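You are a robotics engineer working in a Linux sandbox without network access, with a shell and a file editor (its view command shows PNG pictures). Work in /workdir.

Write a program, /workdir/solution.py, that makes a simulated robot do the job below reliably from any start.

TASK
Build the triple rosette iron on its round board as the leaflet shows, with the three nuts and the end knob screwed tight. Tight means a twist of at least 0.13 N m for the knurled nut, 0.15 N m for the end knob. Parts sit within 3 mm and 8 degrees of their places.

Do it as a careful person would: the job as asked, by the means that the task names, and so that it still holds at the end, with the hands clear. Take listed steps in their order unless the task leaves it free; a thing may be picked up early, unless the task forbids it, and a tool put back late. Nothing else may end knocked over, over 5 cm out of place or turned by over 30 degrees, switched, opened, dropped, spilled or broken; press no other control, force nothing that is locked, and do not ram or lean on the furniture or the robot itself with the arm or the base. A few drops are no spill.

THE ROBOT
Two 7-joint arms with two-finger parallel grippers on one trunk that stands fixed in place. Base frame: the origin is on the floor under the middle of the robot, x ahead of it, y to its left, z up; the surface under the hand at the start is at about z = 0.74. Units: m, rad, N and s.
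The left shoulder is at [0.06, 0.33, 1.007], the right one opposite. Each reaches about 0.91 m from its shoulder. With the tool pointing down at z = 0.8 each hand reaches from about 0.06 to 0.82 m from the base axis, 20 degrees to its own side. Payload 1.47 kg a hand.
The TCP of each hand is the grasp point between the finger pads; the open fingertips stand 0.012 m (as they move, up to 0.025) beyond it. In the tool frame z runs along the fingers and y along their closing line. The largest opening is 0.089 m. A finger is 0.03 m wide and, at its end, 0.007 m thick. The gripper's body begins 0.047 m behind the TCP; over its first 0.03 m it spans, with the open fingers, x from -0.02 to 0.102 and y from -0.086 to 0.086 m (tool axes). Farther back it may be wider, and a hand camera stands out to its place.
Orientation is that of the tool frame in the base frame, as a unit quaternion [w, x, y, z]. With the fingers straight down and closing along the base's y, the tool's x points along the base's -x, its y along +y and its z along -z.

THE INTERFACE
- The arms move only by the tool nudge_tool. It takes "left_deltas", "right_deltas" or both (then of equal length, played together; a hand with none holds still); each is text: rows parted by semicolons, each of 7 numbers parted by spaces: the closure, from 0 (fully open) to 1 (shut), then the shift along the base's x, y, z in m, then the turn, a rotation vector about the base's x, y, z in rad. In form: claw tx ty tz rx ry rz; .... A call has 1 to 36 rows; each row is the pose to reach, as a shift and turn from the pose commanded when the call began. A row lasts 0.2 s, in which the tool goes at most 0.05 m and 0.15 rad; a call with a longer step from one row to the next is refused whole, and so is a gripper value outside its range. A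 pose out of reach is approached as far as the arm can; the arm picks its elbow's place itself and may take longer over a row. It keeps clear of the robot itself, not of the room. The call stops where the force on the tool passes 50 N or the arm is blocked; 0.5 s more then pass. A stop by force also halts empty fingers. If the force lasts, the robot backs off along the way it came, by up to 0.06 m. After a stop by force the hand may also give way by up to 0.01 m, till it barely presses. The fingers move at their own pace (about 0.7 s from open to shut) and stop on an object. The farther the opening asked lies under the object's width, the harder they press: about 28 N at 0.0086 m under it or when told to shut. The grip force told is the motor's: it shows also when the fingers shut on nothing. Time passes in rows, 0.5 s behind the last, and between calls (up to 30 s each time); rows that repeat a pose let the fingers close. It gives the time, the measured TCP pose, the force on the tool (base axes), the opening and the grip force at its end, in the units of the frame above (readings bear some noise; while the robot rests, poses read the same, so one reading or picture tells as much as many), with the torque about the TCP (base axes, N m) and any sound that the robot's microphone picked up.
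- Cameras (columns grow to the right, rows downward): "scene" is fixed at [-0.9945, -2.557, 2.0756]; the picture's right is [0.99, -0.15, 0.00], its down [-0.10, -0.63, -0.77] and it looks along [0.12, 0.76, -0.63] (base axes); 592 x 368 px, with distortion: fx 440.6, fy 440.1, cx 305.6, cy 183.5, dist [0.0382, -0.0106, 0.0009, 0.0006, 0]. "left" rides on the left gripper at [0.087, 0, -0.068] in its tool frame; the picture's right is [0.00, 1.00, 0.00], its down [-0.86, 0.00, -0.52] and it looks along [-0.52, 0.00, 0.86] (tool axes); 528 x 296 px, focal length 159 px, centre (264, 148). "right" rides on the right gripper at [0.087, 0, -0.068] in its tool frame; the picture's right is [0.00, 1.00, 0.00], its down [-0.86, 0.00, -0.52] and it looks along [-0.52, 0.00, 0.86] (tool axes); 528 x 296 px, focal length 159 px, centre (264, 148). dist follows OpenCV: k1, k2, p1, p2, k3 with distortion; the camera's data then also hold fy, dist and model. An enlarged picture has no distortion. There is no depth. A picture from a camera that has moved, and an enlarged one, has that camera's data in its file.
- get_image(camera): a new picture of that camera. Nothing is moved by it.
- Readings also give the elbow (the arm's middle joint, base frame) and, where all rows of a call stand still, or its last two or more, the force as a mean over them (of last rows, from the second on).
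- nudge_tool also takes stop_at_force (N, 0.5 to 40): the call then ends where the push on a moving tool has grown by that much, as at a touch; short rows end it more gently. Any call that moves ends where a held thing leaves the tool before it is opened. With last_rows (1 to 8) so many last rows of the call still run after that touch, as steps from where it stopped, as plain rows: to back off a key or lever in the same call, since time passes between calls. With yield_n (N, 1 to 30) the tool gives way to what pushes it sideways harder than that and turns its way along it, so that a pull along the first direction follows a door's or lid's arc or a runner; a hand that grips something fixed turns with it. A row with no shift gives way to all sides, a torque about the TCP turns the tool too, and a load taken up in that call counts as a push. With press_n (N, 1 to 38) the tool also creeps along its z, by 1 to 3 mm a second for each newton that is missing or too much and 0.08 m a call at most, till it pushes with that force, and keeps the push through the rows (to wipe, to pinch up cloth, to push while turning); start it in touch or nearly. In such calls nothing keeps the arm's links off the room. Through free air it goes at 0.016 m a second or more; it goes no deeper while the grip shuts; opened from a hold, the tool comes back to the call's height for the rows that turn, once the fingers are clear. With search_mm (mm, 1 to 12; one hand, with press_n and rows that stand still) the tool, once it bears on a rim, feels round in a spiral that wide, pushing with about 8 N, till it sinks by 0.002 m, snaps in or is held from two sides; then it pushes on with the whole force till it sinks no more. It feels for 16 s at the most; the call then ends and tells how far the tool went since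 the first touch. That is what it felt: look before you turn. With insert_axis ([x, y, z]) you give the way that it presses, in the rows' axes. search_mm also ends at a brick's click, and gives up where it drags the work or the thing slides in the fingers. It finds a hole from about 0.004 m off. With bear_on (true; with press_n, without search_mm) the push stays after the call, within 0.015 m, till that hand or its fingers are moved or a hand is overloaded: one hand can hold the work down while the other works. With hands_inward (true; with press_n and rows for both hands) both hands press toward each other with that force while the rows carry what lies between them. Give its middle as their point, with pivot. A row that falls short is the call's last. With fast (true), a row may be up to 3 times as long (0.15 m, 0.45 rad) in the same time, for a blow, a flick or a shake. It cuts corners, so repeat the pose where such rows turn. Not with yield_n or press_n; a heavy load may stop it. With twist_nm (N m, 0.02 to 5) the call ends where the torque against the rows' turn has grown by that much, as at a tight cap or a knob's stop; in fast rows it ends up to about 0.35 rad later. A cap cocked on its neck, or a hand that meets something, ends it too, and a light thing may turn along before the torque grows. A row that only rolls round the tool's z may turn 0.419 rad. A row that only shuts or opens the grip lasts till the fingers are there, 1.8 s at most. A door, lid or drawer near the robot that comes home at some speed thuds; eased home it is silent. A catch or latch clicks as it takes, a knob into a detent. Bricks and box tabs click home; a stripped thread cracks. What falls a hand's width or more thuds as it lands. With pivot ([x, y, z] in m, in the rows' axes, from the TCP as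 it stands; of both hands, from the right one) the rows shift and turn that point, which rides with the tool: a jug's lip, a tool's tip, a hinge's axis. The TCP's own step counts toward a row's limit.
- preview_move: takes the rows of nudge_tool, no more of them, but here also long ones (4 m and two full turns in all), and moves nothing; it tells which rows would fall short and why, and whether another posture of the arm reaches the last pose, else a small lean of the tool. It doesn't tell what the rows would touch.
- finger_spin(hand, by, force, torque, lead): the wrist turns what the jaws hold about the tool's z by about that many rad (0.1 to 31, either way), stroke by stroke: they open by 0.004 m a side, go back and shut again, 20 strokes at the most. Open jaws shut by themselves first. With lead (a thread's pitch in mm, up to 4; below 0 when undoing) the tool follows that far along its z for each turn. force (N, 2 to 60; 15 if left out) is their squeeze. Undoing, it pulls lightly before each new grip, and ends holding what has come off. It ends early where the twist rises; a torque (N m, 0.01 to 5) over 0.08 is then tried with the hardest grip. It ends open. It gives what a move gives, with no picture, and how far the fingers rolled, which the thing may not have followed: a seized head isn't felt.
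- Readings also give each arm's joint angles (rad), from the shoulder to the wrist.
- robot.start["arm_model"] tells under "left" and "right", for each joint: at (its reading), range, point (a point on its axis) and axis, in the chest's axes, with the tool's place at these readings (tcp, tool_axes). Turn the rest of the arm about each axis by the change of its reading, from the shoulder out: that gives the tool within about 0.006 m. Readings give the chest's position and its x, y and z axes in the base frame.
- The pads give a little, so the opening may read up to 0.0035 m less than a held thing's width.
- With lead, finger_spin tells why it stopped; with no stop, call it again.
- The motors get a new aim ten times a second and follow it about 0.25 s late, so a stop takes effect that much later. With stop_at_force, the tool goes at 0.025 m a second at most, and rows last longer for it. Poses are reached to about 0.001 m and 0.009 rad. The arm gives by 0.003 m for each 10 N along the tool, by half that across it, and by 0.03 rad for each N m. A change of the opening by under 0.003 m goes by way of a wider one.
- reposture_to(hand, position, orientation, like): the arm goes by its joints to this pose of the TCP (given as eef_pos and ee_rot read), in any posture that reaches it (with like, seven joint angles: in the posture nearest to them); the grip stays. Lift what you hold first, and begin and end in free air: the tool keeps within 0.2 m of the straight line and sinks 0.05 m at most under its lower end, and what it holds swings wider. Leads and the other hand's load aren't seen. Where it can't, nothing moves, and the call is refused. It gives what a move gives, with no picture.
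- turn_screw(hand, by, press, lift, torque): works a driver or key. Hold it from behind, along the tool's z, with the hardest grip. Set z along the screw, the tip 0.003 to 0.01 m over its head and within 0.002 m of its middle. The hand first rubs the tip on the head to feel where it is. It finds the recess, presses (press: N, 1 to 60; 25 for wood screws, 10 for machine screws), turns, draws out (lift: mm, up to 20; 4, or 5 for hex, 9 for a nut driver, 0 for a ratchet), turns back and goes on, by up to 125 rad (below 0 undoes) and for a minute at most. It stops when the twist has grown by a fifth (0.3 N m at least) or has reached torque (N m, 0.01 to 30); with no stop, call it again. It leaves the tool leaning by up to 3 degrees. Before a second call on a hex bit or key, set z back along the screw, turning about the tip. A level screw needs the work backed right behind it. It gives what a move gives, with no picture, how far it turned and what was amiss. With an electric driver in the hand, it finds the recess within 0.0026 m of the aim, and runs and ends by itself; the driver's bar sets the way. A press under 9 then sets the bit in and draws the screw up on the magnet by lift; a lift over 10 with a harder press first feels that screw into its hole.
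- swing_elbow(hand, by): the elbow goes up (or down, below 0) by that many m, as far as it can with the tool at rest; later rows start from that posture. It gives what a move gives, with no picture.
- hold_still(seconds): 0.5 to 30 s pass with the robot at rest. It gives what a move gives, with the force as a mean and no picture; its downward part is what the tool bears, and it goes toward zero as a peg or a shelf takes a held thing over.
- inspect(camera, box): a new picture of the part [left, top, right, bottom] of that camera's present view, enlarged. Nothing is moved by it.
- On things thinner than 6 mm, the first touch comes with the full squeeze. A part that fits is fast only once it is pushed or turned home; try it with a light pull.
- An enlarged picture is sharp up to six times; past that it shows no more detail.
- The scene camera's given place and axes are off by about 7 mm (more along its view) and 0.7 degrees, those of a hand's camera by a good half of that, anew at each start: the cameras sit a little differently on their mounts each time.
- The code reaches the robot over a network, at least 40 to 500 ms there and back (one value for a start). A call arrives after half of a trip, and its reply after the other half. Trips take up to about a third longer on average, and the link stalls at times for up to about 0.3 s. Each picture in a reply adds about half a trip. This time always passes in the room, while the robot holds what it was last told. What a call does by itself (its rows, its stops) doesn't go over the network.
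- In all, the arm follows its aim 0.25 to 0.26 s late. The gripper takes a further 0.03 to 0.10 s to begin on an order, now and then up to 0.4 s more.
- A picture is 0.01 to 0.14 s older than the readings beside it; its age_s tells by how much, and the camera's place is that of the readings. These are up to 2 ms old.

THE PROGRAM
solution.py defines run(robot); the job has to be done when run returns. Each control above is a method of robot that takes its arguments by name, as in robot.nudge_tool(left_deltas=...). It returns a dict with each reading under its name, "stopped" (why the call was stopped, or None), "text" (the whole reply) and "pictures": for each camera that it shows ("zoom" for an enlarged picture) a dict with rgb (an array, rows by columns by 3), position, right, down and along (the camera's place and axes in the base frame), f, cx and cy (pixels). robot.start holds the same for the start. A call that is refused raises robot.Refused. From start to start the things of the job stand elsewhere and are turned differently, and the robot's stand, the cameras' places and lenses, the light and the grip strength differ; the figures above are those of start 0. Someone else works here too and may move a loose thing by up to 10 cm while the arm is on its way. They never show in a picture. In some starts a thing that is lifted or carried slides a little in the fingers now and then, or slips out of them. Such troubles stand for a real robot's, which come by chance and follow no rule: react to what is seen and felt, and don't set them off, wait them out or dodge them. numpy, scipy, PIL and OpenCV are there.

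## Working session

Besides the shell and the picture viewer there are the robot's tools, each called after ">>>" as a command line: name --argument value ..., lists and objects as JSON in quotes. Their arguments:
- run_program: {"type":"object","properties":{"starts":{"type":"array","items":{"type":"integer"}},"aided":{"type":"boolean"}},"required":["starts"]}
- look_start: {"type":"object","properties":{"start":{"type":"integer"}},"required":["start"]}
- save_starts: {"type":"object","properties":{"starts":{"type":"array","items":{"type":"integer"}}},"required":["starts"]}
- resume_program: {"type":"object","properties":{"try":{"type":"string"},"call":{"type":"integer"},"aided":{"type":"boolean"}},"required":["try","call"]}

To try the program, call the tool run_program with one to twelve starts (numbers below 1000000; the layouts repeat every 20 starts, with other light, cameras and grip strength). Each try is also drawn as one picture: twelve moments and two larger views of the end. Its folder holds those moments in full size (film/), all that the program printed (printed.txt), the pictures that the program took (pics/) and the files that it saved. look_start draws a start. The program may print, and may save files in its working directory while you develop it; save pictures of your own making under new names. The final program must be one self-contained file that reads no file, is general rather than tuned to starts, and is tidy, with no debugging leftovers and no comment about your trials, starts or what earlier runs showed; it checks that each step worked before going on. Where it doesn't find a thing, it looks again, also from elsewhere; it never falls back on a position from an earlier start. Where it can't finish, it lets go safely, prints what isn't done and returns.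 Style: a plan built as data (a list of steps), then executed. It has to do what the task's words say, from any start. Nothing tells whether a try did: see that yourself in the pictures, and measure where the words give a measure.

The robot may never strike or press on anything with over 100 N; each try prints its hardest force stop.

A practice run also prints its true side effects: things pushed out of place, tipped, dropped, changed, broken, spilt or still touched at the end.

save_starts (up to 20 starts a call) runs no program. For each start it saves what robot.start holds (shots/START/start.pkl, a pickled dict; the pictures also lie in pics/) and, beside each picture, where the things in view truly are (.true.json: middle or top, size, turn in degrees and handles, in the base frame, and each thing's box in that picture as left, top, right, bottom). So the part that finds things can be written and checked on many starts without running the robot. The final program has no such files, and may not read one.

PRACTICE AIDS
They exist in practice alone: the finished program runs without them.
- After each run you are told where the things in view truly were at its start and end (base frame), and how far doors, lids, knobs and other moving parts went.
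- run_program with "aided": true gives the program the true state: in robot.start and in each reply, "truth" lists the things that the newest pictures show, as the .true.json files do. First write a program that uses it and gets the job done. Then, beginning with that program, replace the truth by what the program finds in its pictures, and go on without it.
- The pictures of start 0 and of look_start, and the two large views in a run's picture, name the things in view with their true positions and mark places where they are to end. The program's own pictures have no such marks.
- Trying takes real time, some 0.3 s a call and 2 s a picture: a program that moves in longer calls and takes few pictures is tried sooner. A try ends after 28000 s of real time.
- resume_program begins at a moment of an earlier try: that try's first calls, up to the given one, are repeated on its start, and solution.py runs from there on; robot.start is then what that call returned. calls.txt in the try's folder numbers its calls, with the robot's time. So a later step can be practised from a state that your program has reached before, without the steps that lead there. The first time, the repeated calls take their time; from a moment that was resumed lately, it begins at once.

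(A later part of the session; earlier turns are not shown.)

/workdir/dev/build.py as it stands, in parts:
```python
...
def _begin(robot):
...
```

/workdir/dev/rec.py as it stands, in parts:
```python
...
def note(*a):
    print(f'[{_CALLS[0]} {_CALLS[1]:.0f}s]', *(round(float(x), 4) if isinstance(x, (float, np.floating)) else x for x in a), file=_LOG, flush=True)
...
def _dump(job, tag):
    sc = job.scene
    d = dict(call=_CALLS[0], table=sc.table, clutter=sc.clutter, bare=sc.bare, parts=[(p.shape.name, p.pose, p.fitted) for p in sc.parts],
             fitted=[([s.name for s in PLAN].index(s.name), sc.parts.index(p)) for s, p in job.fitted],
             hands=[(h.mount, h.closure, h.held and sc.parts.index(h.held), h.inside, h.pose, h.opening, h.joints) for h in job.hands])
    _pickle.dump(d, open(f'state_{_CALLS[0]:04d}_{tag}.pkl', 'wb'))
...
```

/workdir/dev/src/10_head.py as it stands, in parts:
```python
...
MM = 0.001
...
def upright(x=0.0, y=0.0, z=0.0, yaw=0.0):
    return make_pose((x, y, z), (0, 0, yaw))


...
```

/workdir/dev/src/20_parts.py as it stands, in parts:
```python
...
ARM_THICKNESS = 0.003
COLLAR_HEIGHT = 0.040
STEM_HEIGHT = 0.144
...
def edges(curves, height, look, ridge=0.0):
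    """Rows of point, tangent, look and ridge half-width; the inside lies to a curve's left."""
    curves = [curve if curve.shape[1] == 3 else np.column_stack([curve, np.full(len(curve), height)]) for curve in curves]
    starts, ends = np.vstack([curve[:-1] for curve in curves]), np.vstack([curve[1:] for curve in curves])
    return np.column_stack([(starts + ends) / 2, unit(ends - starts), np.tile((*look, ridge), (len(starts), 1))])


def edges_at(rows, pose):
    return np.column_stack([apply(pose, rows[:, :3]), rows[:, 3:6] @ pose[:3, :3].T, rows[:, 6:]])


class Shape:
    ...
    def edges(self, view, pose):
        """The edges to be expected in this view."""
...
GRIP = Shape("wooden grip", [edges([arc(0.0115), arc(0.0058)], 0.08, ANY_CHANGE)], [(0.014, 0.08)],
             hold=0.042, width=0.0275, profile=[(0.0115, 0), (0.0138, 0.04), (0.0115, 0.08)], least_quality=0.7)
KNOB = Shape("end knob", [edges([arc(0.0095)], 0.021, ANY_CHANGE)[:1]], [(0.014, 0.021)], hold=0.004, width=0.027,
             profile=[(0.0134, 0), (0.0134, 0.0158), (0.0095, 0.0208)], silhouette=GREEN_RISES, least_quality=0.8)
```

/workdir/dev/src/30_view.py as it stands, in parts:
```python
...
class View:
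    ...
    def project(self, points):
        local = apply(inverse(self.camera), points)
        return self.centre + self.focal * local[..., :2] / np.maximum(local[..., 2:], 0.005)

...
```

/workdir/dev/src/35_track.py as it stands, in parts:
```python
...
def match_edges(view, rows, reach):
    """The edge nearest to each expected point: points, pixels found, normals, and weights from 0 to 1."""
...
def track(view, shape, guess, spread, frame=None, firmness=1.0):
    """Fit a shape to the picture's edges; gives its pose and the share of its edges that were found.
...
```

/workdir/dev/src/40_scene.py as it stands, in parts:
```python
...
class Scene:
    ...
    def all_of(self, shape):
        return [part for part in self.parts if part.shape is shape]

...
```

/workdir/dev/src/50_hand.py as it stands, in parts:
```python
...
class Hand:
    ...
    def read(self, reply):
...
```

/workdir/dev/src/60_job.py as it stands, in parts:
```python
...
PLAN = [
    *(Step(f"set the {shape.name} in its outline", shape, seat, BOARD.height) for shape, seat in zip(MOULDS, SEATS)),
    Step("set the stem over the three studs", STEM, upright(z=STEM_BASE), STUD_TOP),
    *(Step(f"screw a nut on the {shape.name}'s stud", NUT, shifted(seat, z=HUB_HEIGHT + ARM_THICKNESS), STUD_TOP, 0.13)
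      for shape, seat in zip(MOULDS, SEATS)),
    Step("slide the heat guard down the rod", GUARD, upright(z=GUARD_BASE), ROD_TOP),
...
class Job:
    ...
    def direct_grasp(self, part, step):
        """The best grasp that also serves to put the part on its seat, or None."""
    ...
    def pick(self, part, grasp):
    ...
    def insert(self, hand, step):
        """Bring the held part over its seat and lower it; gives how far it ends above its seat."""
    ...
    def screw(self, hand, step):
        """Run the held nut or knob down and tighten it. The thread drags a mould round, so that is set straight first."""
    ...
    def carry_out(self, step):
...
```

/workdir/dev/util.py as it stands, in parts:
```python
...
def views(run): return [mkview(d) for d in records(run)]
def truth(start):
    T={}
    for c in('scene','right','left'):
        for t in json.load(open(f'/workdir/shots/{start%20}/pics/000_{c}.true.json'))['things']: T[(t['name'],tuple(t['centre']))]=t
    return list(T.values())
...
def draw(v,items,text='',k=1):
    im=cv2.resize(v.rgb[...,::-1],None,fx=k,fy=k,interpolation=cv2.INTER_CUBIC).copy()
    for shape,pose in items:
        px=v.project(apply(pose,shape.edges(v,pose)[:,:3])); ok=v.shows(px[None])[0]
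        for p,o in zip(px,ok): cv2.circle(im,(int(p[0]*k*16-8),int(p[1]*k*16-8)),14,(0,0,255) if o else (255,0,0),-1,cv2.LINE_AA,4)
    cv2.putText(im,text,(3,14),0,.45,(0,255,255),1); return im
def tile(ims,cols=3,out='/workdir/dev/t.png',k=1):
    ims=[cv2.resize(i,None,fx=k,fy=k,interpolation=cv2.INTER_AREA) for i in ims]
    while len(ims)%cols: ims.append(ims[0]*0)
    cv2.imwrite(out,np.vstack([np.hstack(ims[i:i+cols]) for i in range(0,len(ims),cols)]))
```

```bash
cd /workdir/dev; cat build.py rec.py m1.py m2.py util.py; cat ../runs/019_start4/log.txt; ls ../runs/019_start4; cat ../runs/019_start4/calls.txt | tail -40
```

```text
"""build.py main.py [state.pkl] -> solution.py (dev)"""
import sys,glob,base64,pickle
src=''.join(open(f).read() for f in sorted(glob.glob('/workdir/dev/src/*.py')))+open('/workdir/dev/rec.py').read()
if len(sys.argv)>2:
    st=pickle.load(open('/workdir/shots/4/start.pkl','rb'))
    src+='\n_STATE=_pickle.loads(_b64.b64decode(%r))\n'%base64.b64encode(open(sys.argv[2],'rb').read())
    run=sys.argv[2].rsplit('/',1)[0]
    src+='_START=_pickle.loads(_b64.b64decode(%r))\n'%base64.b64encode(open(run+'/start_small.pkl','rb').read())
    print('resume at call',pickle.load(open(sys.argv[2],'rb'))['call'])
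else: src+='\n_STATE=None\n'
src+='''
def _begin(robot):
    robot = _Counting(robot)
    if _STATE:
        robot.start = {**_START, **{k: v for k, v in robot.start.items() if k != 'pictures'}}
    small = {k: v for k, v in robot.start.items() if k not in ('truth',)}
    small['pictures'] = {c: {k: v for k, v in p.items() if k != 'rgb'} for c, p in small['pictures'].items()}
    _pickle.dump(small, open('start_small.pkl', 'wb'))
    job = Job(robot)
    if _STATE:
        _load(job, _STATE)
        for h, d in zip(job.hands, _STATE['hands']): h.pose, h.opening, h.joints = d[4:]
    return robot, job
'''
src+=open(sys.argv[1]).read()
open('/workdir/solution.py','w').write(src); compile(src,'s','exec')

# ---- dev recorder
import pickle as _pickle, base64 as _b64, time as _time
np.set_printoptions(suppress=True, linewidth=200, precision=4)
_VIEWS = []
_CALLS = [0, 0.0]
_LOG = open('log.txt', 'a')
def note(*a):
    print(f'[{_CALLS[0]} {_CALLS[1]:.0f}s]', *(round(float(x), 4) if isinstance(x, (float, np.floating)) else x for x in a), file=_LOG, flush=True)
_view_init = View.__init__
def _recording_init(self, picture, hand):
    _view_init(self, picture, hand)
    self.index = len(_VIEWS)
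    _VIEWS.append(0)
    with open('views.pkl', 'ab') as f:
        _pickle.dump(dict(picture={k: picture[k] for k in ('rgb', 'f', 'cx', 'cy')}, side=hand.side, pose=hand.pose, opening=hand.opening, mount=hand.mount, t=hand.reply['t'], inside=hand.inside, held=hand.held and hand.held.shape.name), f)
View.__init__ = _recording_init
class _Counting:
    def __init__(self, robot): self._r = robot; self.start = robot.start; self.Refused = robot.Refused
    def __getattr__(self, name):
        def call(**k):
            _CALLS[0] += 1
            r = getattr(self._r, name)(**k)
            _CALLS[1] = r.get('t') or _CALLS[1]
            with open('texts.txt', 'a') as f: print(f'#{_CALLS[0]} {name}', {a: (b if len(str(b)) < 90 else '..' + b[-70:]) for a, b in k.items()}, '\n', r['text'], file=f)
            return r
        return call
def _dump(job, tag):
    sc = job.scene
    d = dict(call=_CALLS[0], table=sc.table, clutter=sc.clutter, bare=sc.bare, parts=[(p.shape.name, p.pose, p.fitted) for p in sc.parts],
             fitted=[([s.name for s in PLAN].index(s.name), sc.parts.index(p)) for s, p in job.fitted],
             hands=[(h.mount, h.closure, h.held and sc.parts.index(h.held), h.inside, h.pose, h.opening, h.joints) for h in job.hands])
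    _pickle.dump(d, open(f'state_{_CALLS[0]:04d}_{tag}.pkl', 'wb'))
def _load(job, d):
    sc = job.scene; sc.table, sc.clutter, sc.bare = d['table'], d['clutter'], d['bare']
    by = {s.name: s for s in KIT}
    for n, p, f in d['parts']:
        sc.parts.append(Part(by[n], p)); sc.parts[-1].fitted = f
    job.fitted = [(PLAN[i], sc.parts[j]) for i, j in d['fitted']]
    for h, (m, c, k, ins, *_) in zip(job.hands, d['hands']):
        h.mount, h.closure, h.held, h.inside = m, c, (None if k is None else sc.parts[k]), ins
    _CALLS[0] = d['call']

def run(robot):
    robot, job = _begin(robot)
    for h in job.hands: h.move(shifted(h.pose, z=1.1 - h.pose[2, 3]))
    job.survey(); _dump(job, 'survey')
    job.calibrate(); _dump(job, 'cal')
    for i, step in enumerate(PLAN[:5]):
        for attempt in range(2):
            try:
                job.carry_out(step); break
            except Moved as m:
                note('moved', m); job.scene.parts.remove(m.part)
                for h in job.hands: h.set_opening(0.05)
                job.survey()
        _dump(job, f'step{i}')

def run(robot):
    robot, job = _begin(robot)
    hand = job.hands[1]; part = hand.held; step = PLAN[4]
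    part.fitted = True
    try:
        job.screw(hand, step); part.pose = job.board.pose @ step.seat; job.fitted.append((step, part))
        _dump(job, 'step4')
        for i, step in list(enumerate(PLAN))[7:]:
            job.carry_out(step)
            _dump(job, f'step{i}')
    except Trouble as t: note('trouble', t)
import sys,pickle,types,json,glob,os
sys.path.insert(0,'/workdir/dev')
import numpy as np
np.set_printoptions(suppress=True,linewidth=170,precision=3)
S=types.ModuleType('S'); exec(compile(''.join(open(f).read() for f in sorted(glob.glob('/workdir/dev/src/*.py'))),'src','exec'),S.__dict__)
globals().update({k:v for k,v in S.__dict__.items() if not k.startswith('__')})
def mkview(d,mount=None):
    h=types.SimpleNamespace(pose=d['pose'],opening=d['opening'],mount=d['mount'] if mount is None else mount,side=d['side']); v=View(d['picture'],h); v.t=d.get('t'); return v
def records(run):
    out=[]
    with open(f'{run}/views.pkl','rb') as f:
        while True:
            try: out.append(pickle.load(f))
            except EOFError: return out
def views(run): return [mkview(d) for d in records(run)]
def truth(start):
    T={}
    for c in('scene','right','left'):
        for t in json.load(open(f'/workdir/shots/{start%20}/pics/000_{c}.true.json'))['things']: T[(t['name'],tuple(t['centre']))]=t
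    return list(T.values())
NAMES={'rosette board':BOARD,'heart batter mould':HEART,'flower batter mould':FLOWER,'clover batter mould':CLOVER,'three-armed stem':STEM,'knurled nut':NUT,'heat guard':GUARD,'wooden grip':GRIP,'end knob':KNOB}
def draw(v,items,text='',k=1):
    im=cv2.resize(v.rgb[...,::-1],None,fx=k,fy=k,interpolation=cv2.INTER_CUBIC).copy()
    for shape,pose in items:
        px=v.project(apply(pose,shape.edges(v,pose)[:,:3])); ok=v.shows(px[None])[0]
        for p,o in zip(px,ok): cv2.circle(im,(int(p[0]*k*16-8),int(p[1]*k*16-8)),14,(0,0,255) if o else (255,0,0),-1,cv2.LINE_AA,4)
    cv2.putText(im,text,(3,14),0,.45,(0,255,255),1); return im
def tile(ims,cols=3,out='/workdir/dev/t.png',k=1):
    ims=[cv2.resize(i,None,fx=k,fy=k,interpolation=cv2.INTER_AREA) for i in ims]
    while len(ims)%cols: ims.append(ims[0]*0)
    cv2.imwrite(out,np.vstack([np.hstack(ims[i:i+cols]) for i in range(0,len(ims),cols)]))
[160 283s] play 29 {'twist_nm': 0.13} 0.0 [0.5993 0.0974 0.827 ] 0.6511 [-0.05  0.   -0.02] [-0.01, 0.01, 0.02] 0.0315  [(59.0, 0.802)]
[163 295s] play 29 {'twist_nm': 0.13} 0.42 [0.5988 0.0945 0.8259] 0.6672 [ 0.07 -0.1   0.31] [0.0, 0.0, -0.01] 0.0313  [(-92.0, 0.802)]
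[166 307s] play 29 {'twist_nm': 0.13} 0.84 [0.5988 0.0953 0.8252] 0.661 [-0.12 -0.14 -0.15] [0.01, -0.02, -0.03] 0.0313  [(119.0, 0.801)]
[169 319s] play 29 {'twist_nm': 0.13} 1.26 [0.5995 0.0963 0.8264] 0.66 [-0.51 -0.38  0.41] [0.0, 0.0, 0.01] 0.0313  [(-23.0, 0.801)]
[172 331s] play 29 {'twist_nm': 0.13} 1.68 [0.5983 0.0961 0.8251] 0.6583 [-0.05  0.28  0.34] [0.03, -0.03, 0.01] 0.0313  [(-166.0, 0.8)]
[175 343s] play 29 {'twist_nm': 0.13} 2.1 [0.5991 0.0961 0.824 ] 0.6556 [ 0.1  -0.17  0.23] [-0.01, 0.0, 0.02] 0.0313  [(48.0, 0.8)]
[178 354s] play 29 {'twist_nm': 0.13} 2.52 [0.5994 0.095  0.8246] 0.661 [ 0.03  0.4  -0.51] [0.01, 0.0, -0.05] 0.0313  [(-96.0, 0.8)]
[181 366s] play 29 {'twist_nm': 0.13} 2.94 [0.598  0.096  0.8245] 0.6672 [ 0.35  0.19 -0.16] [-0.01, 0.0, -0.01] 0.0313  [(119.0, 0.799)]
[184 378s] play 29 {'twist_nm': 0.13} 3.36 [0.599  0.0956 0.8233] 0.6556 [ 0.03 -0.04  0.14] [0.0, 0.01, -0.02] 0.0313  [(-23.0, 0.799)]
[187 390s] play 29 {'twist_nm': 0.13} 3.78 [0.6    0.0958 0.8221] 0.6583 [-0.44 -0.13  0.48] [0.0, 0.0, 0.0] 0.0313  [(-167.0, 0.798)]
[190 402s] play 29 {'twist_nm': 0.13} 4.2 [0.5982 0.0955 0.8229] 0.6628 [-0.13  0.08  0.16] [-0.01, -0.01, -0.01] 0.0313  [(48.0, 0.798)]
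[193 414s] play 29 {'twist_nm': 0.13} 4.62 [0.5985 0.0961 0.8228] 0.66 [ 0.17 -0.35 -0.14] [0.02, 0.01, 0.02] 0.0313  [(-96.0, 0.798)]
[196 425s] play 29 {'twist_nm': 0.13} 5.04 [0.5997 0.0951 0.8206] 0.6583 [ 0.08 -0.39  0.34] [-0.01, 0.0, 0.02] 0.0313  [(121.0, 0.797)]
[199 435s] play 21 {'twist_nm': 0.13} 5.46 [0.5983 0.0961 0.8213] 0.661 [-0.37  0.1  -0.22] [-0.01, 0.01, 0.0] 0.0313  [(11.0, 0.797)]
[200 435s] skew 0 0.4487 -9.4455 [-1.1593  1.3918]
[203 440s] play 6 {} 5.78 [0.5988 0.0954 0.8207] 0.0039 [ 0.16  0.68 -0.16] [-0.02, 0.0, 0.02] 0.0317  [(23.0, 0.797)]
[204 440s] skew 1 0.3928 -4.3096 [-1.5744  1.128 ]
[207 444s] play 5 {} 5.78 [0.5993 0.096  0.8211] -0.002 [ 0.18 -0.09 -0.1 ] [0.0, -0.03, 0.03] 0.032  [(30.0, 0.797)]
[208 444s] skew 2 0.4081 1.2375 [-1.2608  1.714 ]
[211 450s] play 13 {'twist_nm': 0.11} 5.78 [0.5995 0.0958 0.8207] 0.661 [0.09 0.36 0.22] [-0.02, 0.03, -0.01] 0.032  [(-10.0, 0.797)]
[212 450s] skew 3 0.432 -0.6058 [-0.3581  1.4671]
[215 457s] play 13 {'twist_nm': 0.11} 5.88 [0.5985 0.0957 0.8201] 0.6511 [0.18 0.07 0.33] [-0.03, -0.02, 0.01] 0.0318  [(-49.0, 0.797)]
[216 457s] skew 4 0.4772 -1.0599 [-0.5599  0.6343]
[219 464s] play 13 {'twist_nm': 0.11} 5.99 [0.5985 0.0956 0.8214] 0.6672 [ 0.16 -0.23  0.04] [0.04, -0.02, -0.03] 0.0313  [(-91.0, 0.797)]
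[220 464s] skew 5 0.4435 -2.2275 [-1.1275  1.0013]
[223 469s] play 4 {} 6.09 [0.5992 0.0962 0.8209] -0.0 [ 0.08 -0.17  0.22] [0.0, 0.01, -0.02] 0.0313  [(-89.0, 0.797)]
[224 469s] skew 6 0.4334 -1.1555 [-1.1225  1.0043]
[227 474s] play 13 {'twist_nm': 0.11} 6.09 [0.5984 0.0946 0.8198] 0.6583 [-0.01  0.42  0.09] [-0.05, 0.0, 0.01] 0.0313  [(-129.0, 0.797)]
[228 474s] skew 7 0.4962 -4.3152 [-0.7006  0.3073]
[231 480s] play 5 {} 6.2 [0.5996 0.0971 0.8208] 0.002 [ 0.11 -0.16  0.25] [-0.02, -0.02, 0.05] 0.0317  [(-122.0, 0.797)]
[232 480s] skew 8 0.3704 -0.731 [0.6684 1.3562]
[235 485s] play 13 {'twist_nm': 0.11} 6.2 [0.5989 0.0964 0.8204] 0.6234 [0.3 0.1 0.3] [-0.02, 0.02, -0.03] 0.0219 stopped in row 10  [(-162.0, 0.796)]
[237 486s] skew 9 0.407 -1.0084 [0.3312 0.503 ]
[240 493s] play 23 {'twist_nm': 0.21000000000000002} 6.3 [0.6001 0.096  0.821 ] 0.2135 [-0.7 -0.1  0.4] [0.02, -0.01, -0.02] 0.0223 stopped in row 9 ( [(-174.0, 0.796)]
[242 495s] skew 10 0.3941 -2.1213 [0.7849 0.5884]
[242 495s] grasp slide the heat guard down the rod ('right', np.float64(2.0943951023931953), 0.55)
[246 505s] measure 11 heat guard 0.9949 [ 0.4138 -0.3504  0.7402] -0.0 7.1128
[248 508s] measure 12 heat guard 0.9908 [ 0.4137 -0.3503  0.7402] -0.0 0.1715
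[251 514s] grip 0.0193 20.9 [ 0.5928  0.1608 -0.3092]
[252 514s] measure 13 heat guard 0.9393 [ 0.4142 -0.3498  0.7402] -0.0 0.6649
[254 519s] board 14 0.6133 [0.5461 0.1043 0.7402] -0.146 [0.8711 1.1558]
[255 519s] held 15 0.9022 [ 0.222  -0.0043 -0.3346] [-0.     -0.0062 -0.    ]
[260 534s] insert True [ 0.6603 -0.0899  2.3161] [-0.8 -0.2 -0.1]
[261 535s] grasp slide the wooden grip down the rod ('right', np.float64(3.926990816987241), 0.0)
[264 541s] measure 16 wooden grip 0.6166 [ 0.3919 -0.038   0.7402] -0.0 6.0355
[264 541s] trouble the wooden grip is not where it was
calls.txt
film
film.png
log.txt
pics
printed.txt
solution.py
start_small.pkl
state_0242_step4.pkl
state_0261_step7.pkl
texts.txt
views.pkl
225 470.8 s nudge_tool
226 474.4 s nudge_tool
227 474.6 s get_image
228 474.9 s inspect
229 477.5 s nudge_tool
230 479.6 s nudge_tool
231 479.8 s get_image
232 480.1 s inspect
233 481.8 s nudge_tool
234 484.7 s nudge_tool
235 484.9 s get_image
236 486.3 s nudge_tool
237 486.5 s inspect
238 489.0 s nudge_tool
239 493.2 s nudge_tool
240 493.4 s get_image
241 494.8 s nudge_tool
242 494.9 s inspect
243 501.3 s nudge_tool
244 503.8 s nudge_tool
245 505.3 s nudge_tool
246 505.5 s inspect
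247 507.7 s nudge_tool
248 507.9 s inspect
249 509.7 s nudge_tool
250 512.0 s nudge_tool
251 513.9 s nudge_tool
252 514.0 s inspect
253 519.3 s nudge_tool
254 519.5 s inspect
255 520.9 s inspect
256 522.6 s nudge_tool
257 524.1 s nudge_tool
258 525.6 s nudge_tool
259 527.2 s nudge_tool
260 533.6 s nudge_tool
261 535.3 s nudge_tool
262 539.3 s nudge_tool
263 540.8 s nudge_tool
264 541.0 s inspect
```

```bash
cd /workdir/dev; cat > t2.py <<'E'
from util import *
V=views('../runs/019_start4')
for t in truth(4): print(t['name'],t['centre'],t.get('size'),t.get('yaw'))
v=V[16]; p=upright(0.3919,-0.038,0.7402)
pose,q=track(v,GRIP,p,(0.003,0.003,0,0,0,0)); print(q,pose[:3,3])
tile([draw(v,[(GRIP,pose)],'',2),draw(v,[],'',2)],1)
E
python t2.py; cat ../runs/019_start4/printed.txt | tail -30; ls ../start0 ../start0/pics
```

```text
rosette board [0.545, 0.104, 0.754] [0.2, 0.2, 0.029] -97.0
heart batter mould [0.7, 0.344, 0.759] [0.057, 0.053, 0.038] -38.0
flower batter mould [0.435, 0.32, 0.759] [0.055, 0.053, 0.038] 28.0
clover batter mould [0.56, 0.307, 0.759] [0.058, 0.058, 0.038] 104.0
three-armed stem [0.623, -0.091, 0.812] [0.115, 0.1, 0.144] 24.0
heat guard [0.414, -0.35, 0.747] [0.048, 0.048, 0.014] -26.0
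wooden grip [0.392, -0.038, 0.78] [0.028, 0.027, 0.08] -107.0
knurled nut [0.336, 0.053, 0.747] [0.023, 0.022, 0.015] -107.0
knurled nut [0.363, 0.132, 0.747] [0.023, 0.022, 0.015] 119.0
knurled nut [0.452, -0.065, 0.747] [0.023, 0.022, 0.015] 51.0
end knob [0.481, -0.29, 0.75] [0.028, 0.027, 0.021] -166.0
piston rod [0.505, -0.358, 0.798] [0.029, 0.029, 0.115] 90.0
pump spring [0.585, -0.36, 0.762] [0.028, 0.027, 0.045] 90.0
pump lid [0.485, -0.48, 0.751] [0.144, 0.094, 0.022] -90.0
rosette iron leaflet [0.832, -0.002, 0.873] [0.42, 0.193, 0.265] -88.0
pump body [0.595, -0.48, 0.806] [0.104, 0.042, 0.132] -90.0
0.5912081736220287 [ 0.392 -0.038  0.74 ]
../start0:
pics

../start0/pics:
000_left.json
000_left.png
000_right.json
000_right.png
000_scene.json
000_scene.png
```

View /workdir/dev/t.png

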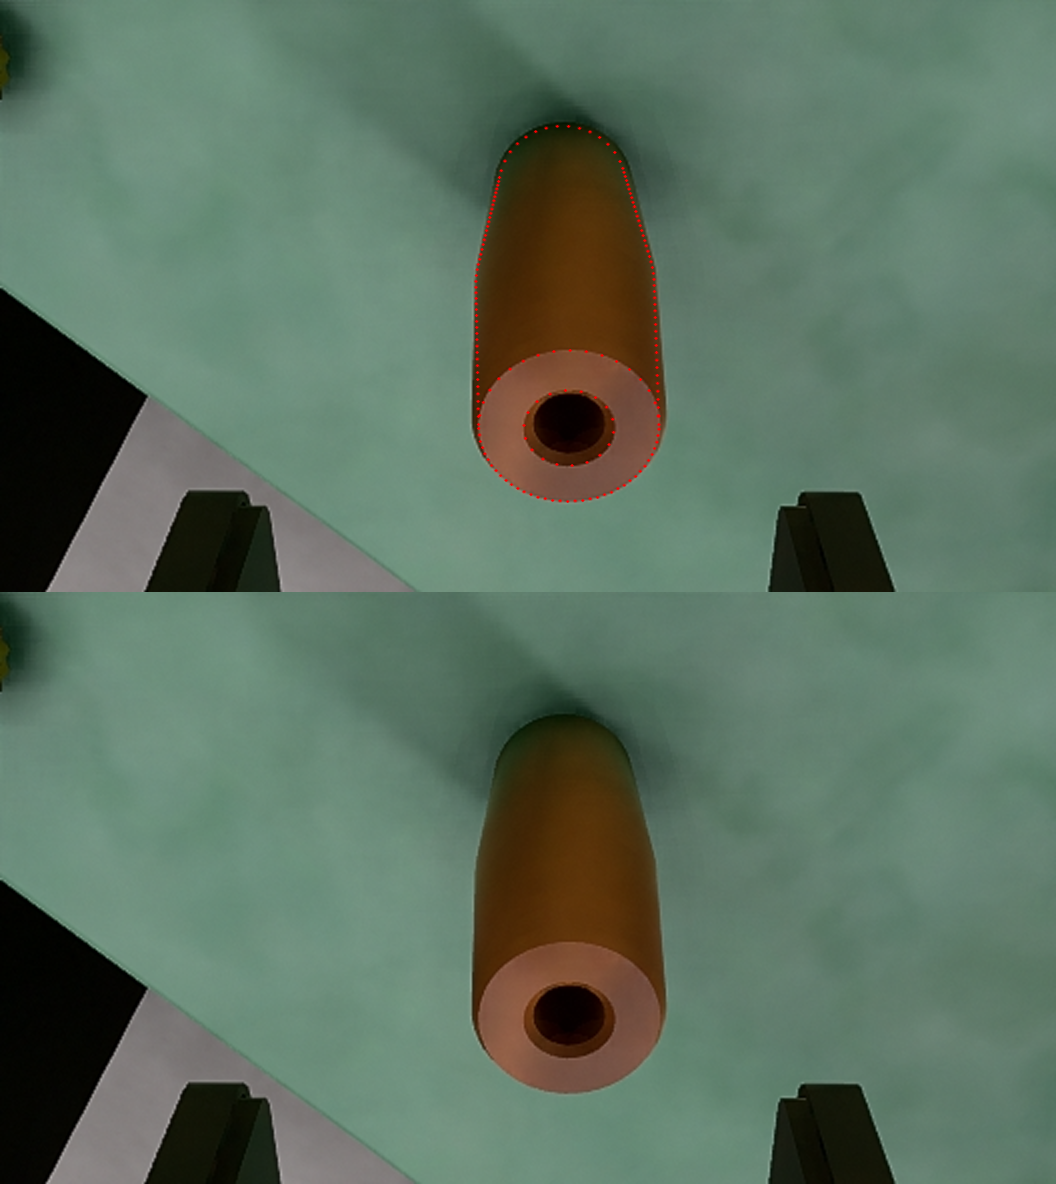

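```bash
cd /workdir/dev; cat > t2.py <<'E'
from util import *
import itertools
V=views('../runs/019_start4')
v=V[16]; p=upright(0.392,-0.038,0.7402)
res=[]
for r1,h,r2 in itertools.product((12,12.3,12.6,12.9),(3,5,8,11),(13.8,14.0)):
    GRIP.profile=[(.0115,0),(r1*MM,h*MM),(r2*MM,.04),(r1*MM,.08-h*MM),(.0115,.08)]
    pose,q=track(v,GRIP,p,(0.002,0.002,0,0,0,0))
    pts,px,n,w=match_edges(v,edges_at(GRIP.edges(v,pose),pose),3)
    e=((v.project(pts)-px)*n).sum(1)
    res.append((np.sqrt(np.average(e**2,weights=w)),q,r1,h,r2,pose[:2,3]))
for r in sorted(res,key=lambda r:r[0])[:8]: print(r)
E
python t2.py; ls ../shots/4/pics; cat ../start0/pics/000_scene.json | head -80
```

```text
(np.float64(0.7015993706153311), 0.9303482587064676, 12.9, 3, 13.8, array([ 0.392, -0.038]))
(np.float64(0.7194082891608725), 0.9154228855721394, 12.9, 3, 14.0, array([ 0.392, -0.038]))
(np.float64(0.8516196091649834), 0.8557373299068156, 12.6, 3, 14.0, array([ 0.392, -0.038]))
(np.float64(0.8620721666639664), 0.857836461537917, 12.6, 3, 13.8, array([ 0.392, -0.038]))
(np.float64(0.9753312730460413), 0.8898080386955568, 12.9, 5, 14.0, array([ 0.392, -0.038]))
(np.float64(0.9874425881986845), 0.8949513954687375, 12.9, 5, 13.8, array([ 0.392, -0.038]))
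(np.float64(1.0427719453117035), 0.8879999557851903, 12.6, 5, 14.0, array([ 0.392, -0.038]))
(np.float64(1.0698197950897173), 0.8839841169891913, 12.6, 5, 13.8, array([ 0.392, -0.038]))
000_left.json
000_left.png
000_left.true.json
000_right.json
000_right.png
000_right.true.json
000_scene.json
000_scene.png
000_scene.true.json
{"position": [-0.9945, -2.557, 2.0756], "right": [0.9885, -0.1514, 0.0], "down": [-0.0959, -0.6263, -0.7737], "along": [0.1171, 0.7648, -0.6336], "f": 440.6, "cx": 305.6, "cy": 183.5, "fy": 440.1, "dist": [0.0382, -0.0106, 0.0009, 0.0006, 0], "model": "radial", "age_s": 0.07}
```

```bash
cd /workdir/dev; cat > t2.py <<'E'
from util import *
import itertools
V=views('../runs/019_start4')
v=V[16]; p=upright(0.392,-0.038,0.7402)
res=[]
for r1,h,r2,hm in itertools.product((12.4,12.6,12.8,13.0),(1,1.5,2,3),(13.8,14.0),(0.04,)):
    GRIP.profile=[(.0115,0),(r1*MM,h*MM),(r2*MM,hm),(r1*MM,.08-h*MM),(.0115,.08)]
    pose,q=track(v,GRIP,p,(0.002,0.002,0,0,0,0))
    pts,px,n,w=match_edges(v,edges_at(GRIP.edges(v,pose),pose),3)
    e=((v.project(pts)-px)*n).sum(1)
    res.append((np.sqrt(np.average(e**2,weights=w)),q,r1,h,r2,pose[:2,3]))
for r in sorted(res,key=lambda r:r[0])[:8]: print(r)
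E
python t2.py
```

```text
(np.float64(0.5815103581313756), 0.9534883720930233, 12.6, 1.5, 14.0, array([ 0.392, -0.038]))
(np.float64(0.5962632304021979), 0.9658536585365853, 12.6, 2, 14.0, array([ 0.392, -0.038]))
(np.float64(0.605262539806658), 0.9488372093023256, 12.6, 1.5, 13.8, array([ 0.392, -0.038]))
(np.float64(0.6239539454636913), 0.9663461538461539, 12.4, 1, 14.0, array([ 0.392, -0.038]))
(np.float64(0.6309617151285707), 0.9560975609756097, 12.6, 2, 13.8, array([ 0.392, -0.038]))
(np.float64(0.654666376266807), 0.9380952380952381, 12.8, 2, 13.8, array([ 0.392, -0.038]))
(np.float64(0.6623075106716724), 0.9380952380952381, 12.8, 2, 14.0, array([ 0.392, -0.038]))
(np.float64(0.6853771551988745), 0.9716981132075472, 12.4, 1, 13.8, array([ 0.392, -0.038]))
```

View /workdir/runs/019_start4/film.png

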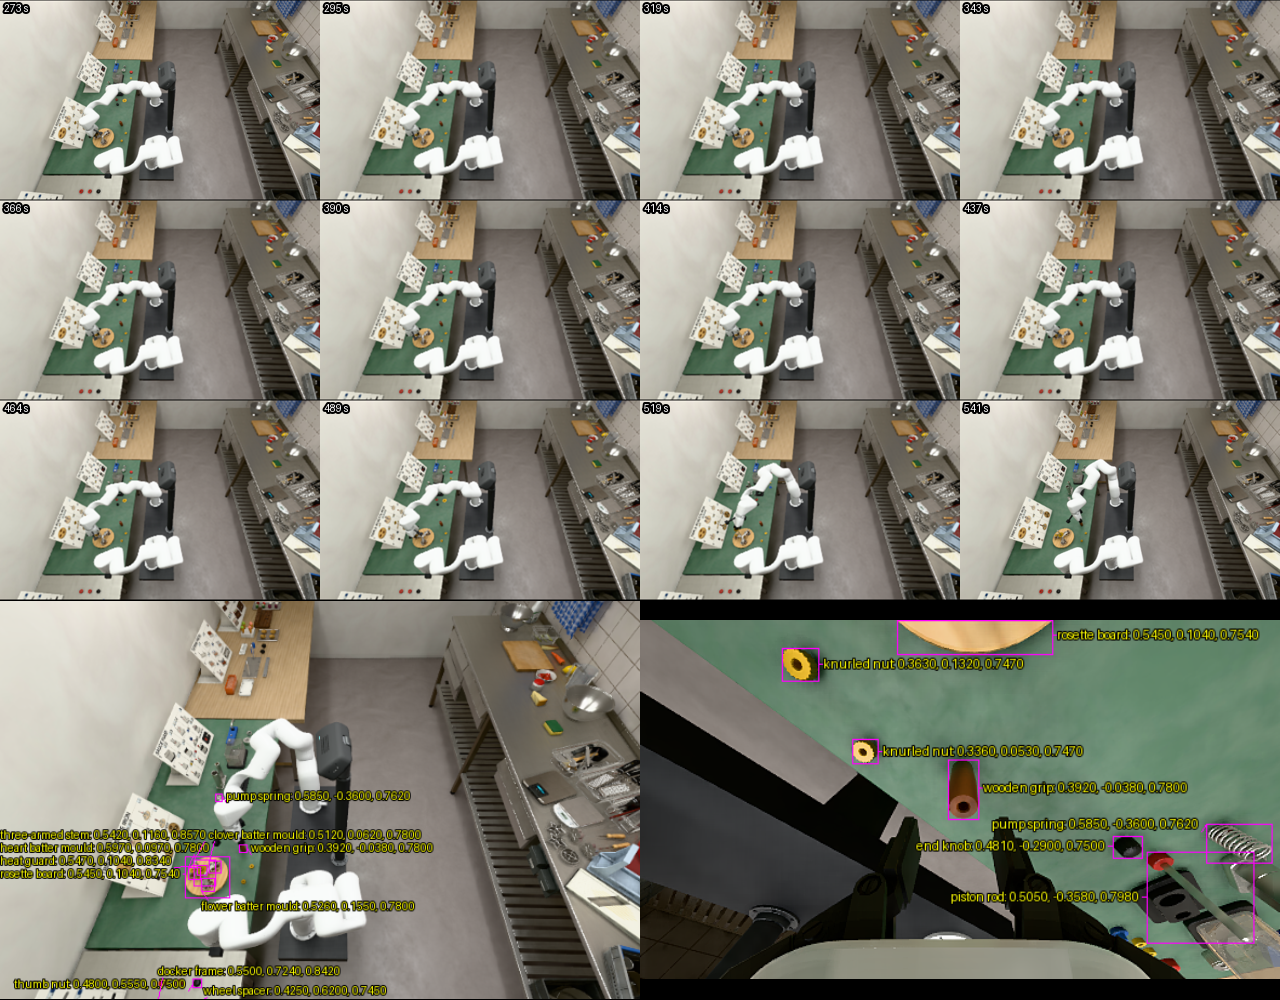

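```bash
cd /workdir/dev; python - <<'E'
import re
p='src/20_parts.py'; s=open(p).read()
s=s.replace("COLLAR_HEIGHT = 0.040","COLLAR_HEIGHT = 0.042")
s=s.replace("hold=0.042, width=0.0275, profile=[(0.0115, 0), (0.0138, 0.04), (0.0115, 0.08)], least_quality=0.7)",
"hold=0.042, width=0.0275, profile=[(0.0115, 0), (0.0126, 0.0015), (0.014, 0.04), (0.0126, 0.0785), (0.0115, 0.08)],\n             least_quality=0.7)")
open(p,'w').write(s)
E
cat > m2.py <<'E'

def run(robot):
    robot, job = _begin(robot)
    try:
        job.carry_out(PLAN[8]); _dump(job, 'step8')
        step = PLAN[9]
        part = job.scene.all_of(KNOB)[0]
        grasp = job.direct_grasp(part, step)
        note("grasp", step.name, grasp and (grasp.hand.side, grasp.yaw, grasp.lean))
        job.pick(part, grasp)
        job.insert(grasp.hand, step); _dump(job, 'knob_on')
        job.screw(grasp.hand, step)
    except Trouble as t: note('trouble', t)
E
python build.py m2.py ../runs/019_start4/state_0261_step7.pkl
```

```text
resume at call 261
```

>>> resume_program --try "019_start4" --call 261 --aided true

```text
start 4: the program ran to its end; ended at 536 s after 3 calls; force stops 0; side effects: none; picture: runs/020_start4/film.png
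truly, at the start (base frame, m): rosette board middle [0.545, 0.104, 0.754], turned -97.0 degrees; heart batter mould middle [0.7, 0.344, 0.759], turned -38.0 degrees; flower batter mould middle [0.435, 0.32, 0.759], turned 28.0 degrees; clover batter mould middle [0.56, 0.307, 0.759], turned 104.0 degrees; three-armed stem middle [0.623, -0.091, 0.812], turned 24.0 degrees; heat guard middle [0.414, -0.35, 0.747], turned -26.0 degrees; wooden grip middle [0.392, -0.038, 0.78], turned -107.0 degrees; knurled nut middle [0.336, 0.053, 0.747], turned -107.0 degrees; knurled nut middle [0.363, 0.132, 0.747], turned 119.0 degrees; knurled nut middle [0.452, -0.065, 0.747], turned 51.0 degrees; end knob middle [0.481, -0.29, 0.75], turned -166.0 degrees; piston rod middle [0.505, -0.358, 0.798], turned 90.0 degrees; pump spring middle [0.585, -0.36, 0.762], turned 90.0 degrees; pump lid middle [0.485, -0.48, 0.751], turned -90.0 degrees; rosette iron leaflet middle [0.832, -0.002, 0.873], turned -88.0 degrees; pump body middle [0.595, -0.48, 0.806], turned -90.0 degrees
truly, at the end (base frame, m): rosette board middle [0.545, 0.104, 0.754], turned -98.0 degrees; heart batter mould middle [0.595, 0.096, 0.78], turned -100.0 degrees; flower batter mould middle [0.526, 0.154, 0.78], turned 22.0 degrees; clover batter mould middle [0.511, 0.062, 0.78], turned 82.0 degrees; three-armed stem middle [0.541, 0.115, 0.857], turned 20.0 degrees; heat guard middle [0.42, -0.355, 0.747], turned -18.0 degrees; wooden grip middle [0.392, -0.038, 0.78], turned -107.0 degrees; end knob middle [0.481, -0.29, 0.75], turned -166.0 degrees; guide bush middle [0.37, -0.54, 0.751], turned 90.0 degrees; pump lid middle [0.485, -0.48, 0.751], turned -90.0 degrees; piston rod middle [0.505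, -0.358, 0.798], turned 90.0 degrees; pump body middle [0.595, -0.48, 0.806], turned -90.0 degrees; pump jar middle [0.535, -0.67, 0.796], turned -90.0 degrees; pump spring middle [0.585, -0.36, 0.762], turned 90.0 degrees; wheel spacer middle [0.425, 0.62, 0.745], turned 134.0 degrees; thumb nut middle [0.48, 0.555, 0.75], turned 90.0 degrees
```

```bash
cd /workdir/runs/020_start4; cat log.txt; cat texts.txt | cut -c1-700; cat printed.txt; cat calls.txt | tail -30
```

```text
[261 0s] grasp slide the wooden grip down the rod ('right', np.float64(3.926990816987241), 0.0)
[264 536s] trouble the part is out of sight
#262 nudge_tool {'right_deltas': '..53 0.14533; 0.64004 -0.14952 -0.13109 0.02056 -0.36125 0.41653 0.14533'} 
 t: 534.4
left_eef_pos: [0.2811, 0.4806, 1.0998]
left_ee_rot: [-0.003, 0.708, -0.706, -0.003]
left_ft_force: [-0.6, 0.4, -0.3]
left_mean force: [0.06, -0.05, 0.17]
left_torque: [-0.02, 0.01, 0.01]
left_width: 0.0179
left_grip_force: 0.1
left_joint angles: [0.072, -0.799, -0.394, 2.251, -0.288, 1.644, -1.801]
left_elbow: [-0.1146, 0.3629, 1.2461]
right_eef_pos: [0.2586, -0.4724, 0.7966]
right_ee_rot: [0.305, 0.756, -0.53, 0.235]
right_ft_force: [-0.2, 0.2, 0.5]
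right_mean force: [-0.26, -0.45, -0.11]
right_torque: [-0.02, -0.01, 0.03]
right_width: 0.0321
right_grip_force: 0.0
right_joint angles: [0.836, -0.599, -0.991, 3.077, -1.518, 1.272, 2.342]
right_elbow: [-0.0032, -0.4643, 1.2647]
right joints allow a turn about the tool's z of: [0.698, -5.411]
chest position: [-0.0001, 0.0, 1.0069]
chest axes: [[1.0, 0.0, 0.0], [0.0, 1.0, 0.0], [0.0, 0.0, 1.0]]
#263 nudge_tool {'right_deltas': '..00000 0.00000; 0.46569 0.00000 0.00000 0.00000 0.00000 0.00000 0.00000'} 
 t: 535.9
left_eef_pos: [0.2811, 0.4807, 1.0998]
left_ee_rot: [-0.003, 0.708, -0.706, -0.003]
left_ft_force: [-0.2, 0.2, 0.3]
left_mean force: [0.14, 0.36, -0.22]
left_torque: [0.01, 0.02, 0.01]
left_width: 0.0179
left_grip_force: 0.0
left_joint angles: [0.072, -0.799, -0.394, 2.251, -0.288, 1.644, -1.801]
left_elbow: [-0.1146, 0.3629, 1.2461]
right_eef_pos: [0.2587, -0.4724, 0.7966]
right_ee_rot: [0.305, 0.756, -0.53, 0.235]
right_ft_force: [0.0, 0.1, -0.1]
right_mean force: [0.14, -0.03, -0.01]
right_torque: [0.03, 0.02, 0.0]
right_width: 0.0475
right_grip_force: 0.0
right_joint angles: [0.836, -0.597, -0.991, 3.077, -1.518, 1.272, 2.342]
right_elbow: [-0.0032, -0.4643, 1.2647]
right joints allow a turn about the tool's z of: [0.698, -5.411]
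chest position: [-0.0001, 0.0, 1.0069]
chest axes: [[1.0, 0.0, 0.0], [0.0, 1.0, 0.0], [0.0, 0.0, 1.0]]
#264 inspect {'camera': 'right', 'box': [0, 247, 88, 296]} 
 6.00 times; it has an f, cx and cy of its own
235 485.1 s get_image
236 486.3 s nudge_tool
237 486.5 s inspect
238 489.0 s nudge_tool
239 497.0 s nudge_tool
240 497.1 s get_image
241 498.3 s nudge_tool
242 498.5 s inspect
243 504.7 s nudge_tool
244 507.2 s nudge_tool
245 508.7 s nudge_tool
246 508.9 s inspect
247 511.1 s nudge_tool
248 511.3 s inspect
249 513.1 s nudge_tool
250 515.2 s nudge_tool
251 517.1 s nudge_tool
252 517.3 s inspect
253 518.7 s nudge_tool
254 518.8 s inspect
255 520.3 s inspect
256 522.0 s nudge_tool
257 523.5 s nudge_tool
258 525.0 s nudge_tool
259 526.5 s nudge_tool
260 528.7 s nudge_tool
261 530.4 s nudge_tool
262 534.4 s nudge_tool
263 535.9 s nudge_tool
264 536.1 s inspect
```

View /workdir/runs/020_start4/film.png

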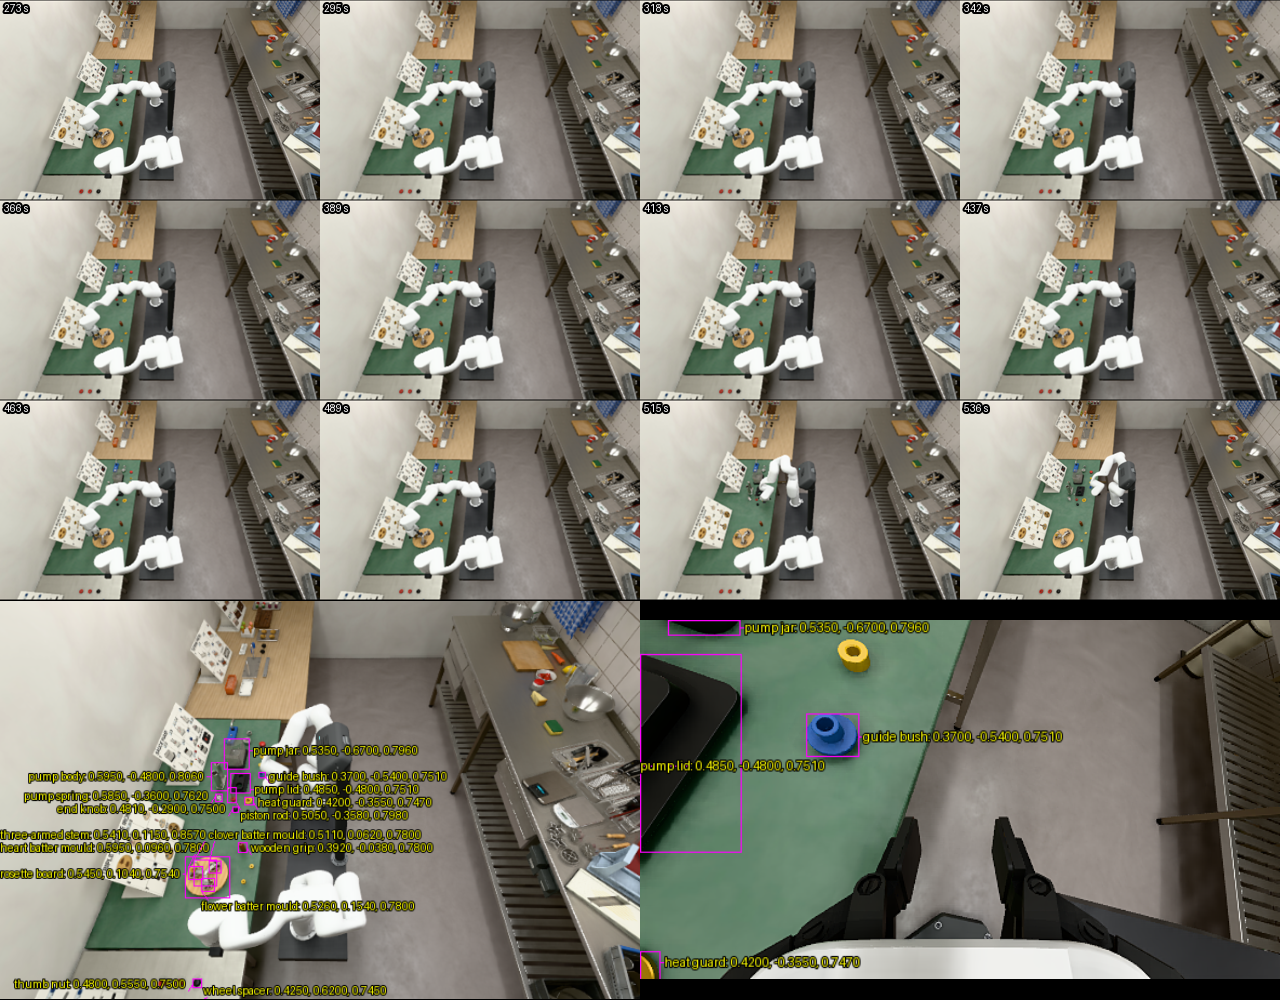

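```bash
cd /workdir/dev
cat > m2.py <<'E'

def run(robot):
    robot, job = _begin(robot)
    try:
        job.carry_out(PLAN[7]); _dump(job, 'step7')
        job.carry_out(PLAN[8]); _dump(job, 'step8')
        step = PLAN[9]
        part = job.scene.all_of(KNOB)[0]
        grasp = job.direct_grasp(part, step)
        note("grasp", step.name, grasp and (grasp.hand.side, grasp.yaw, grasp.lean))
        job.pick(part, grasp)
        job.insert(grasp.hand, step); _dump(job, 'knob_on')
        job.screw(grasp.hand, step)
    except Trouble as t: note('trouble', t)
E
ls ../runs/009_start4; python build.py m2.py ../runs/009_start4/state_0138_step3.pkl
```

```text
calls.txt
film
film.png
log.txt
pics
printed.txt
solution.py
start_small.pkl
state_0023_survey.pkl
state_0054_cal.pkl
state_0074_step0.pkl
state_0093_step1.pkl
state_0115_step2.pkl
state_0138_step3.pkl
state_0158_step4.pkl
texts.txt
views.pkl
resume at call 138
```

>>> resume_program --try "009_start4" --call 138 --aided true

```text
start 4: the program crashed; ended at 315 s after 37 calls; force stops 0; side effects: none; picture: runs/021_start4/film.png
truly, at the start (base frame, m): rosette board middle [0.545, 0.104, 0.754], turned -97.0 degrees; heart batter mould middle [0.7, 0.344, 0.759], turned -38.0 degrees; flower batter mould middle [0.435, 0.32, 0.759], turned 28.0 degrees; clover batter mould middle [0.56, 0.307, 0.759], turned 104.0 degrees; three-armed stem middle [0.623, -0.091, 0.812], turned 24.0 degrees; heat guard middle [0.414, -0.35, 0.747], turned -26.0 degrees; wooden grip middle [0.392, -0.038, 0.78], turned -107.0 degrees; knurled nut middle [0.336, 0.053, 0.747], turned -107.0 degrees; knurled nut middle [0.363, 0.132, 0.747], turned 119.0 degrees; knurled nut middle [0.452,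 -0.065, 0.747], turned 51.0 degrees; end knob middle [0.481, -0.29, 0.75], turned -166.0 degrees; piston rod middle [0.505, -0.358, 0.798], turned 90.0 degrees; pump spring middle [0.585, -0.36, 0.762], turned 90.0 degrees; pump lid middle [0.485, -0.48, 0.751], turned -90.0 degrees; rosette iron leaflet middle [0.832, -0.002, 0.873], turned -88.0 degrees; pump body middle [0.595, -0.48, 0.806], turned -90.0 degrees
truly, at the end (base frame, m): rosette board middle [0.545, 0.104, 0.754], turned -97.0 degrees; heart batter mould middle [0.596, 0.097, 0.78], turned -97.0 degrees; flower batter mould middle [0.526, 0.154, 0.78], turned 22.0 degrees; clover batter mould middle [0.512, 0.062, 0.78], turned 82.0 degrees; three-armed stem middle [0.542, 0.116, 0.857], turned 22.0 degrees; heat guard middle [0.547, 0.105, 0.834], turned 72.0 degrees; wooden grip middle [0.546, 0.105, 0.881], turned -115.0 degrees; knurled nut middle [0.336, 0.053, 0.747], turned -107.0 degrees; knurled nut middle [0.363, 0.132, 0.747], turned 119.0 degrees; knurled nut middle [0.452, -0.065, 0.747], turned 51.0 degrees; end knob middle [0.481, -0.29, 0.75], turned -166.0 degrees; rosette iron leaflet middle [0.832, -0.002, 0.873], turned -88.0 degrees; wheel spacer middle [0.425, 0.62, 0.745], turned 134.0 degrees; thumb nut middle [0.48, 0.555, 0.75], turned 90.0 degrees; wheel spacer middle [0.425, 0.68, 0.745], turned 123.0 degrees; docker frame middle [0.55, 0.724, 0.842], turned -90.0 degrees
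Traceback (most recent call last):
  File "solution.py", line 1169, in run
    job.pick(part, grasp)
    ~~~~~~~~^^^^^^^^^^^^^
  File "solution.py", line 1011, in pick
    hand, yaw, lean = grasp
    ^^^^^^^^^^^^^^^
TypeError: cannot unpack non-iterable NoneType object
```

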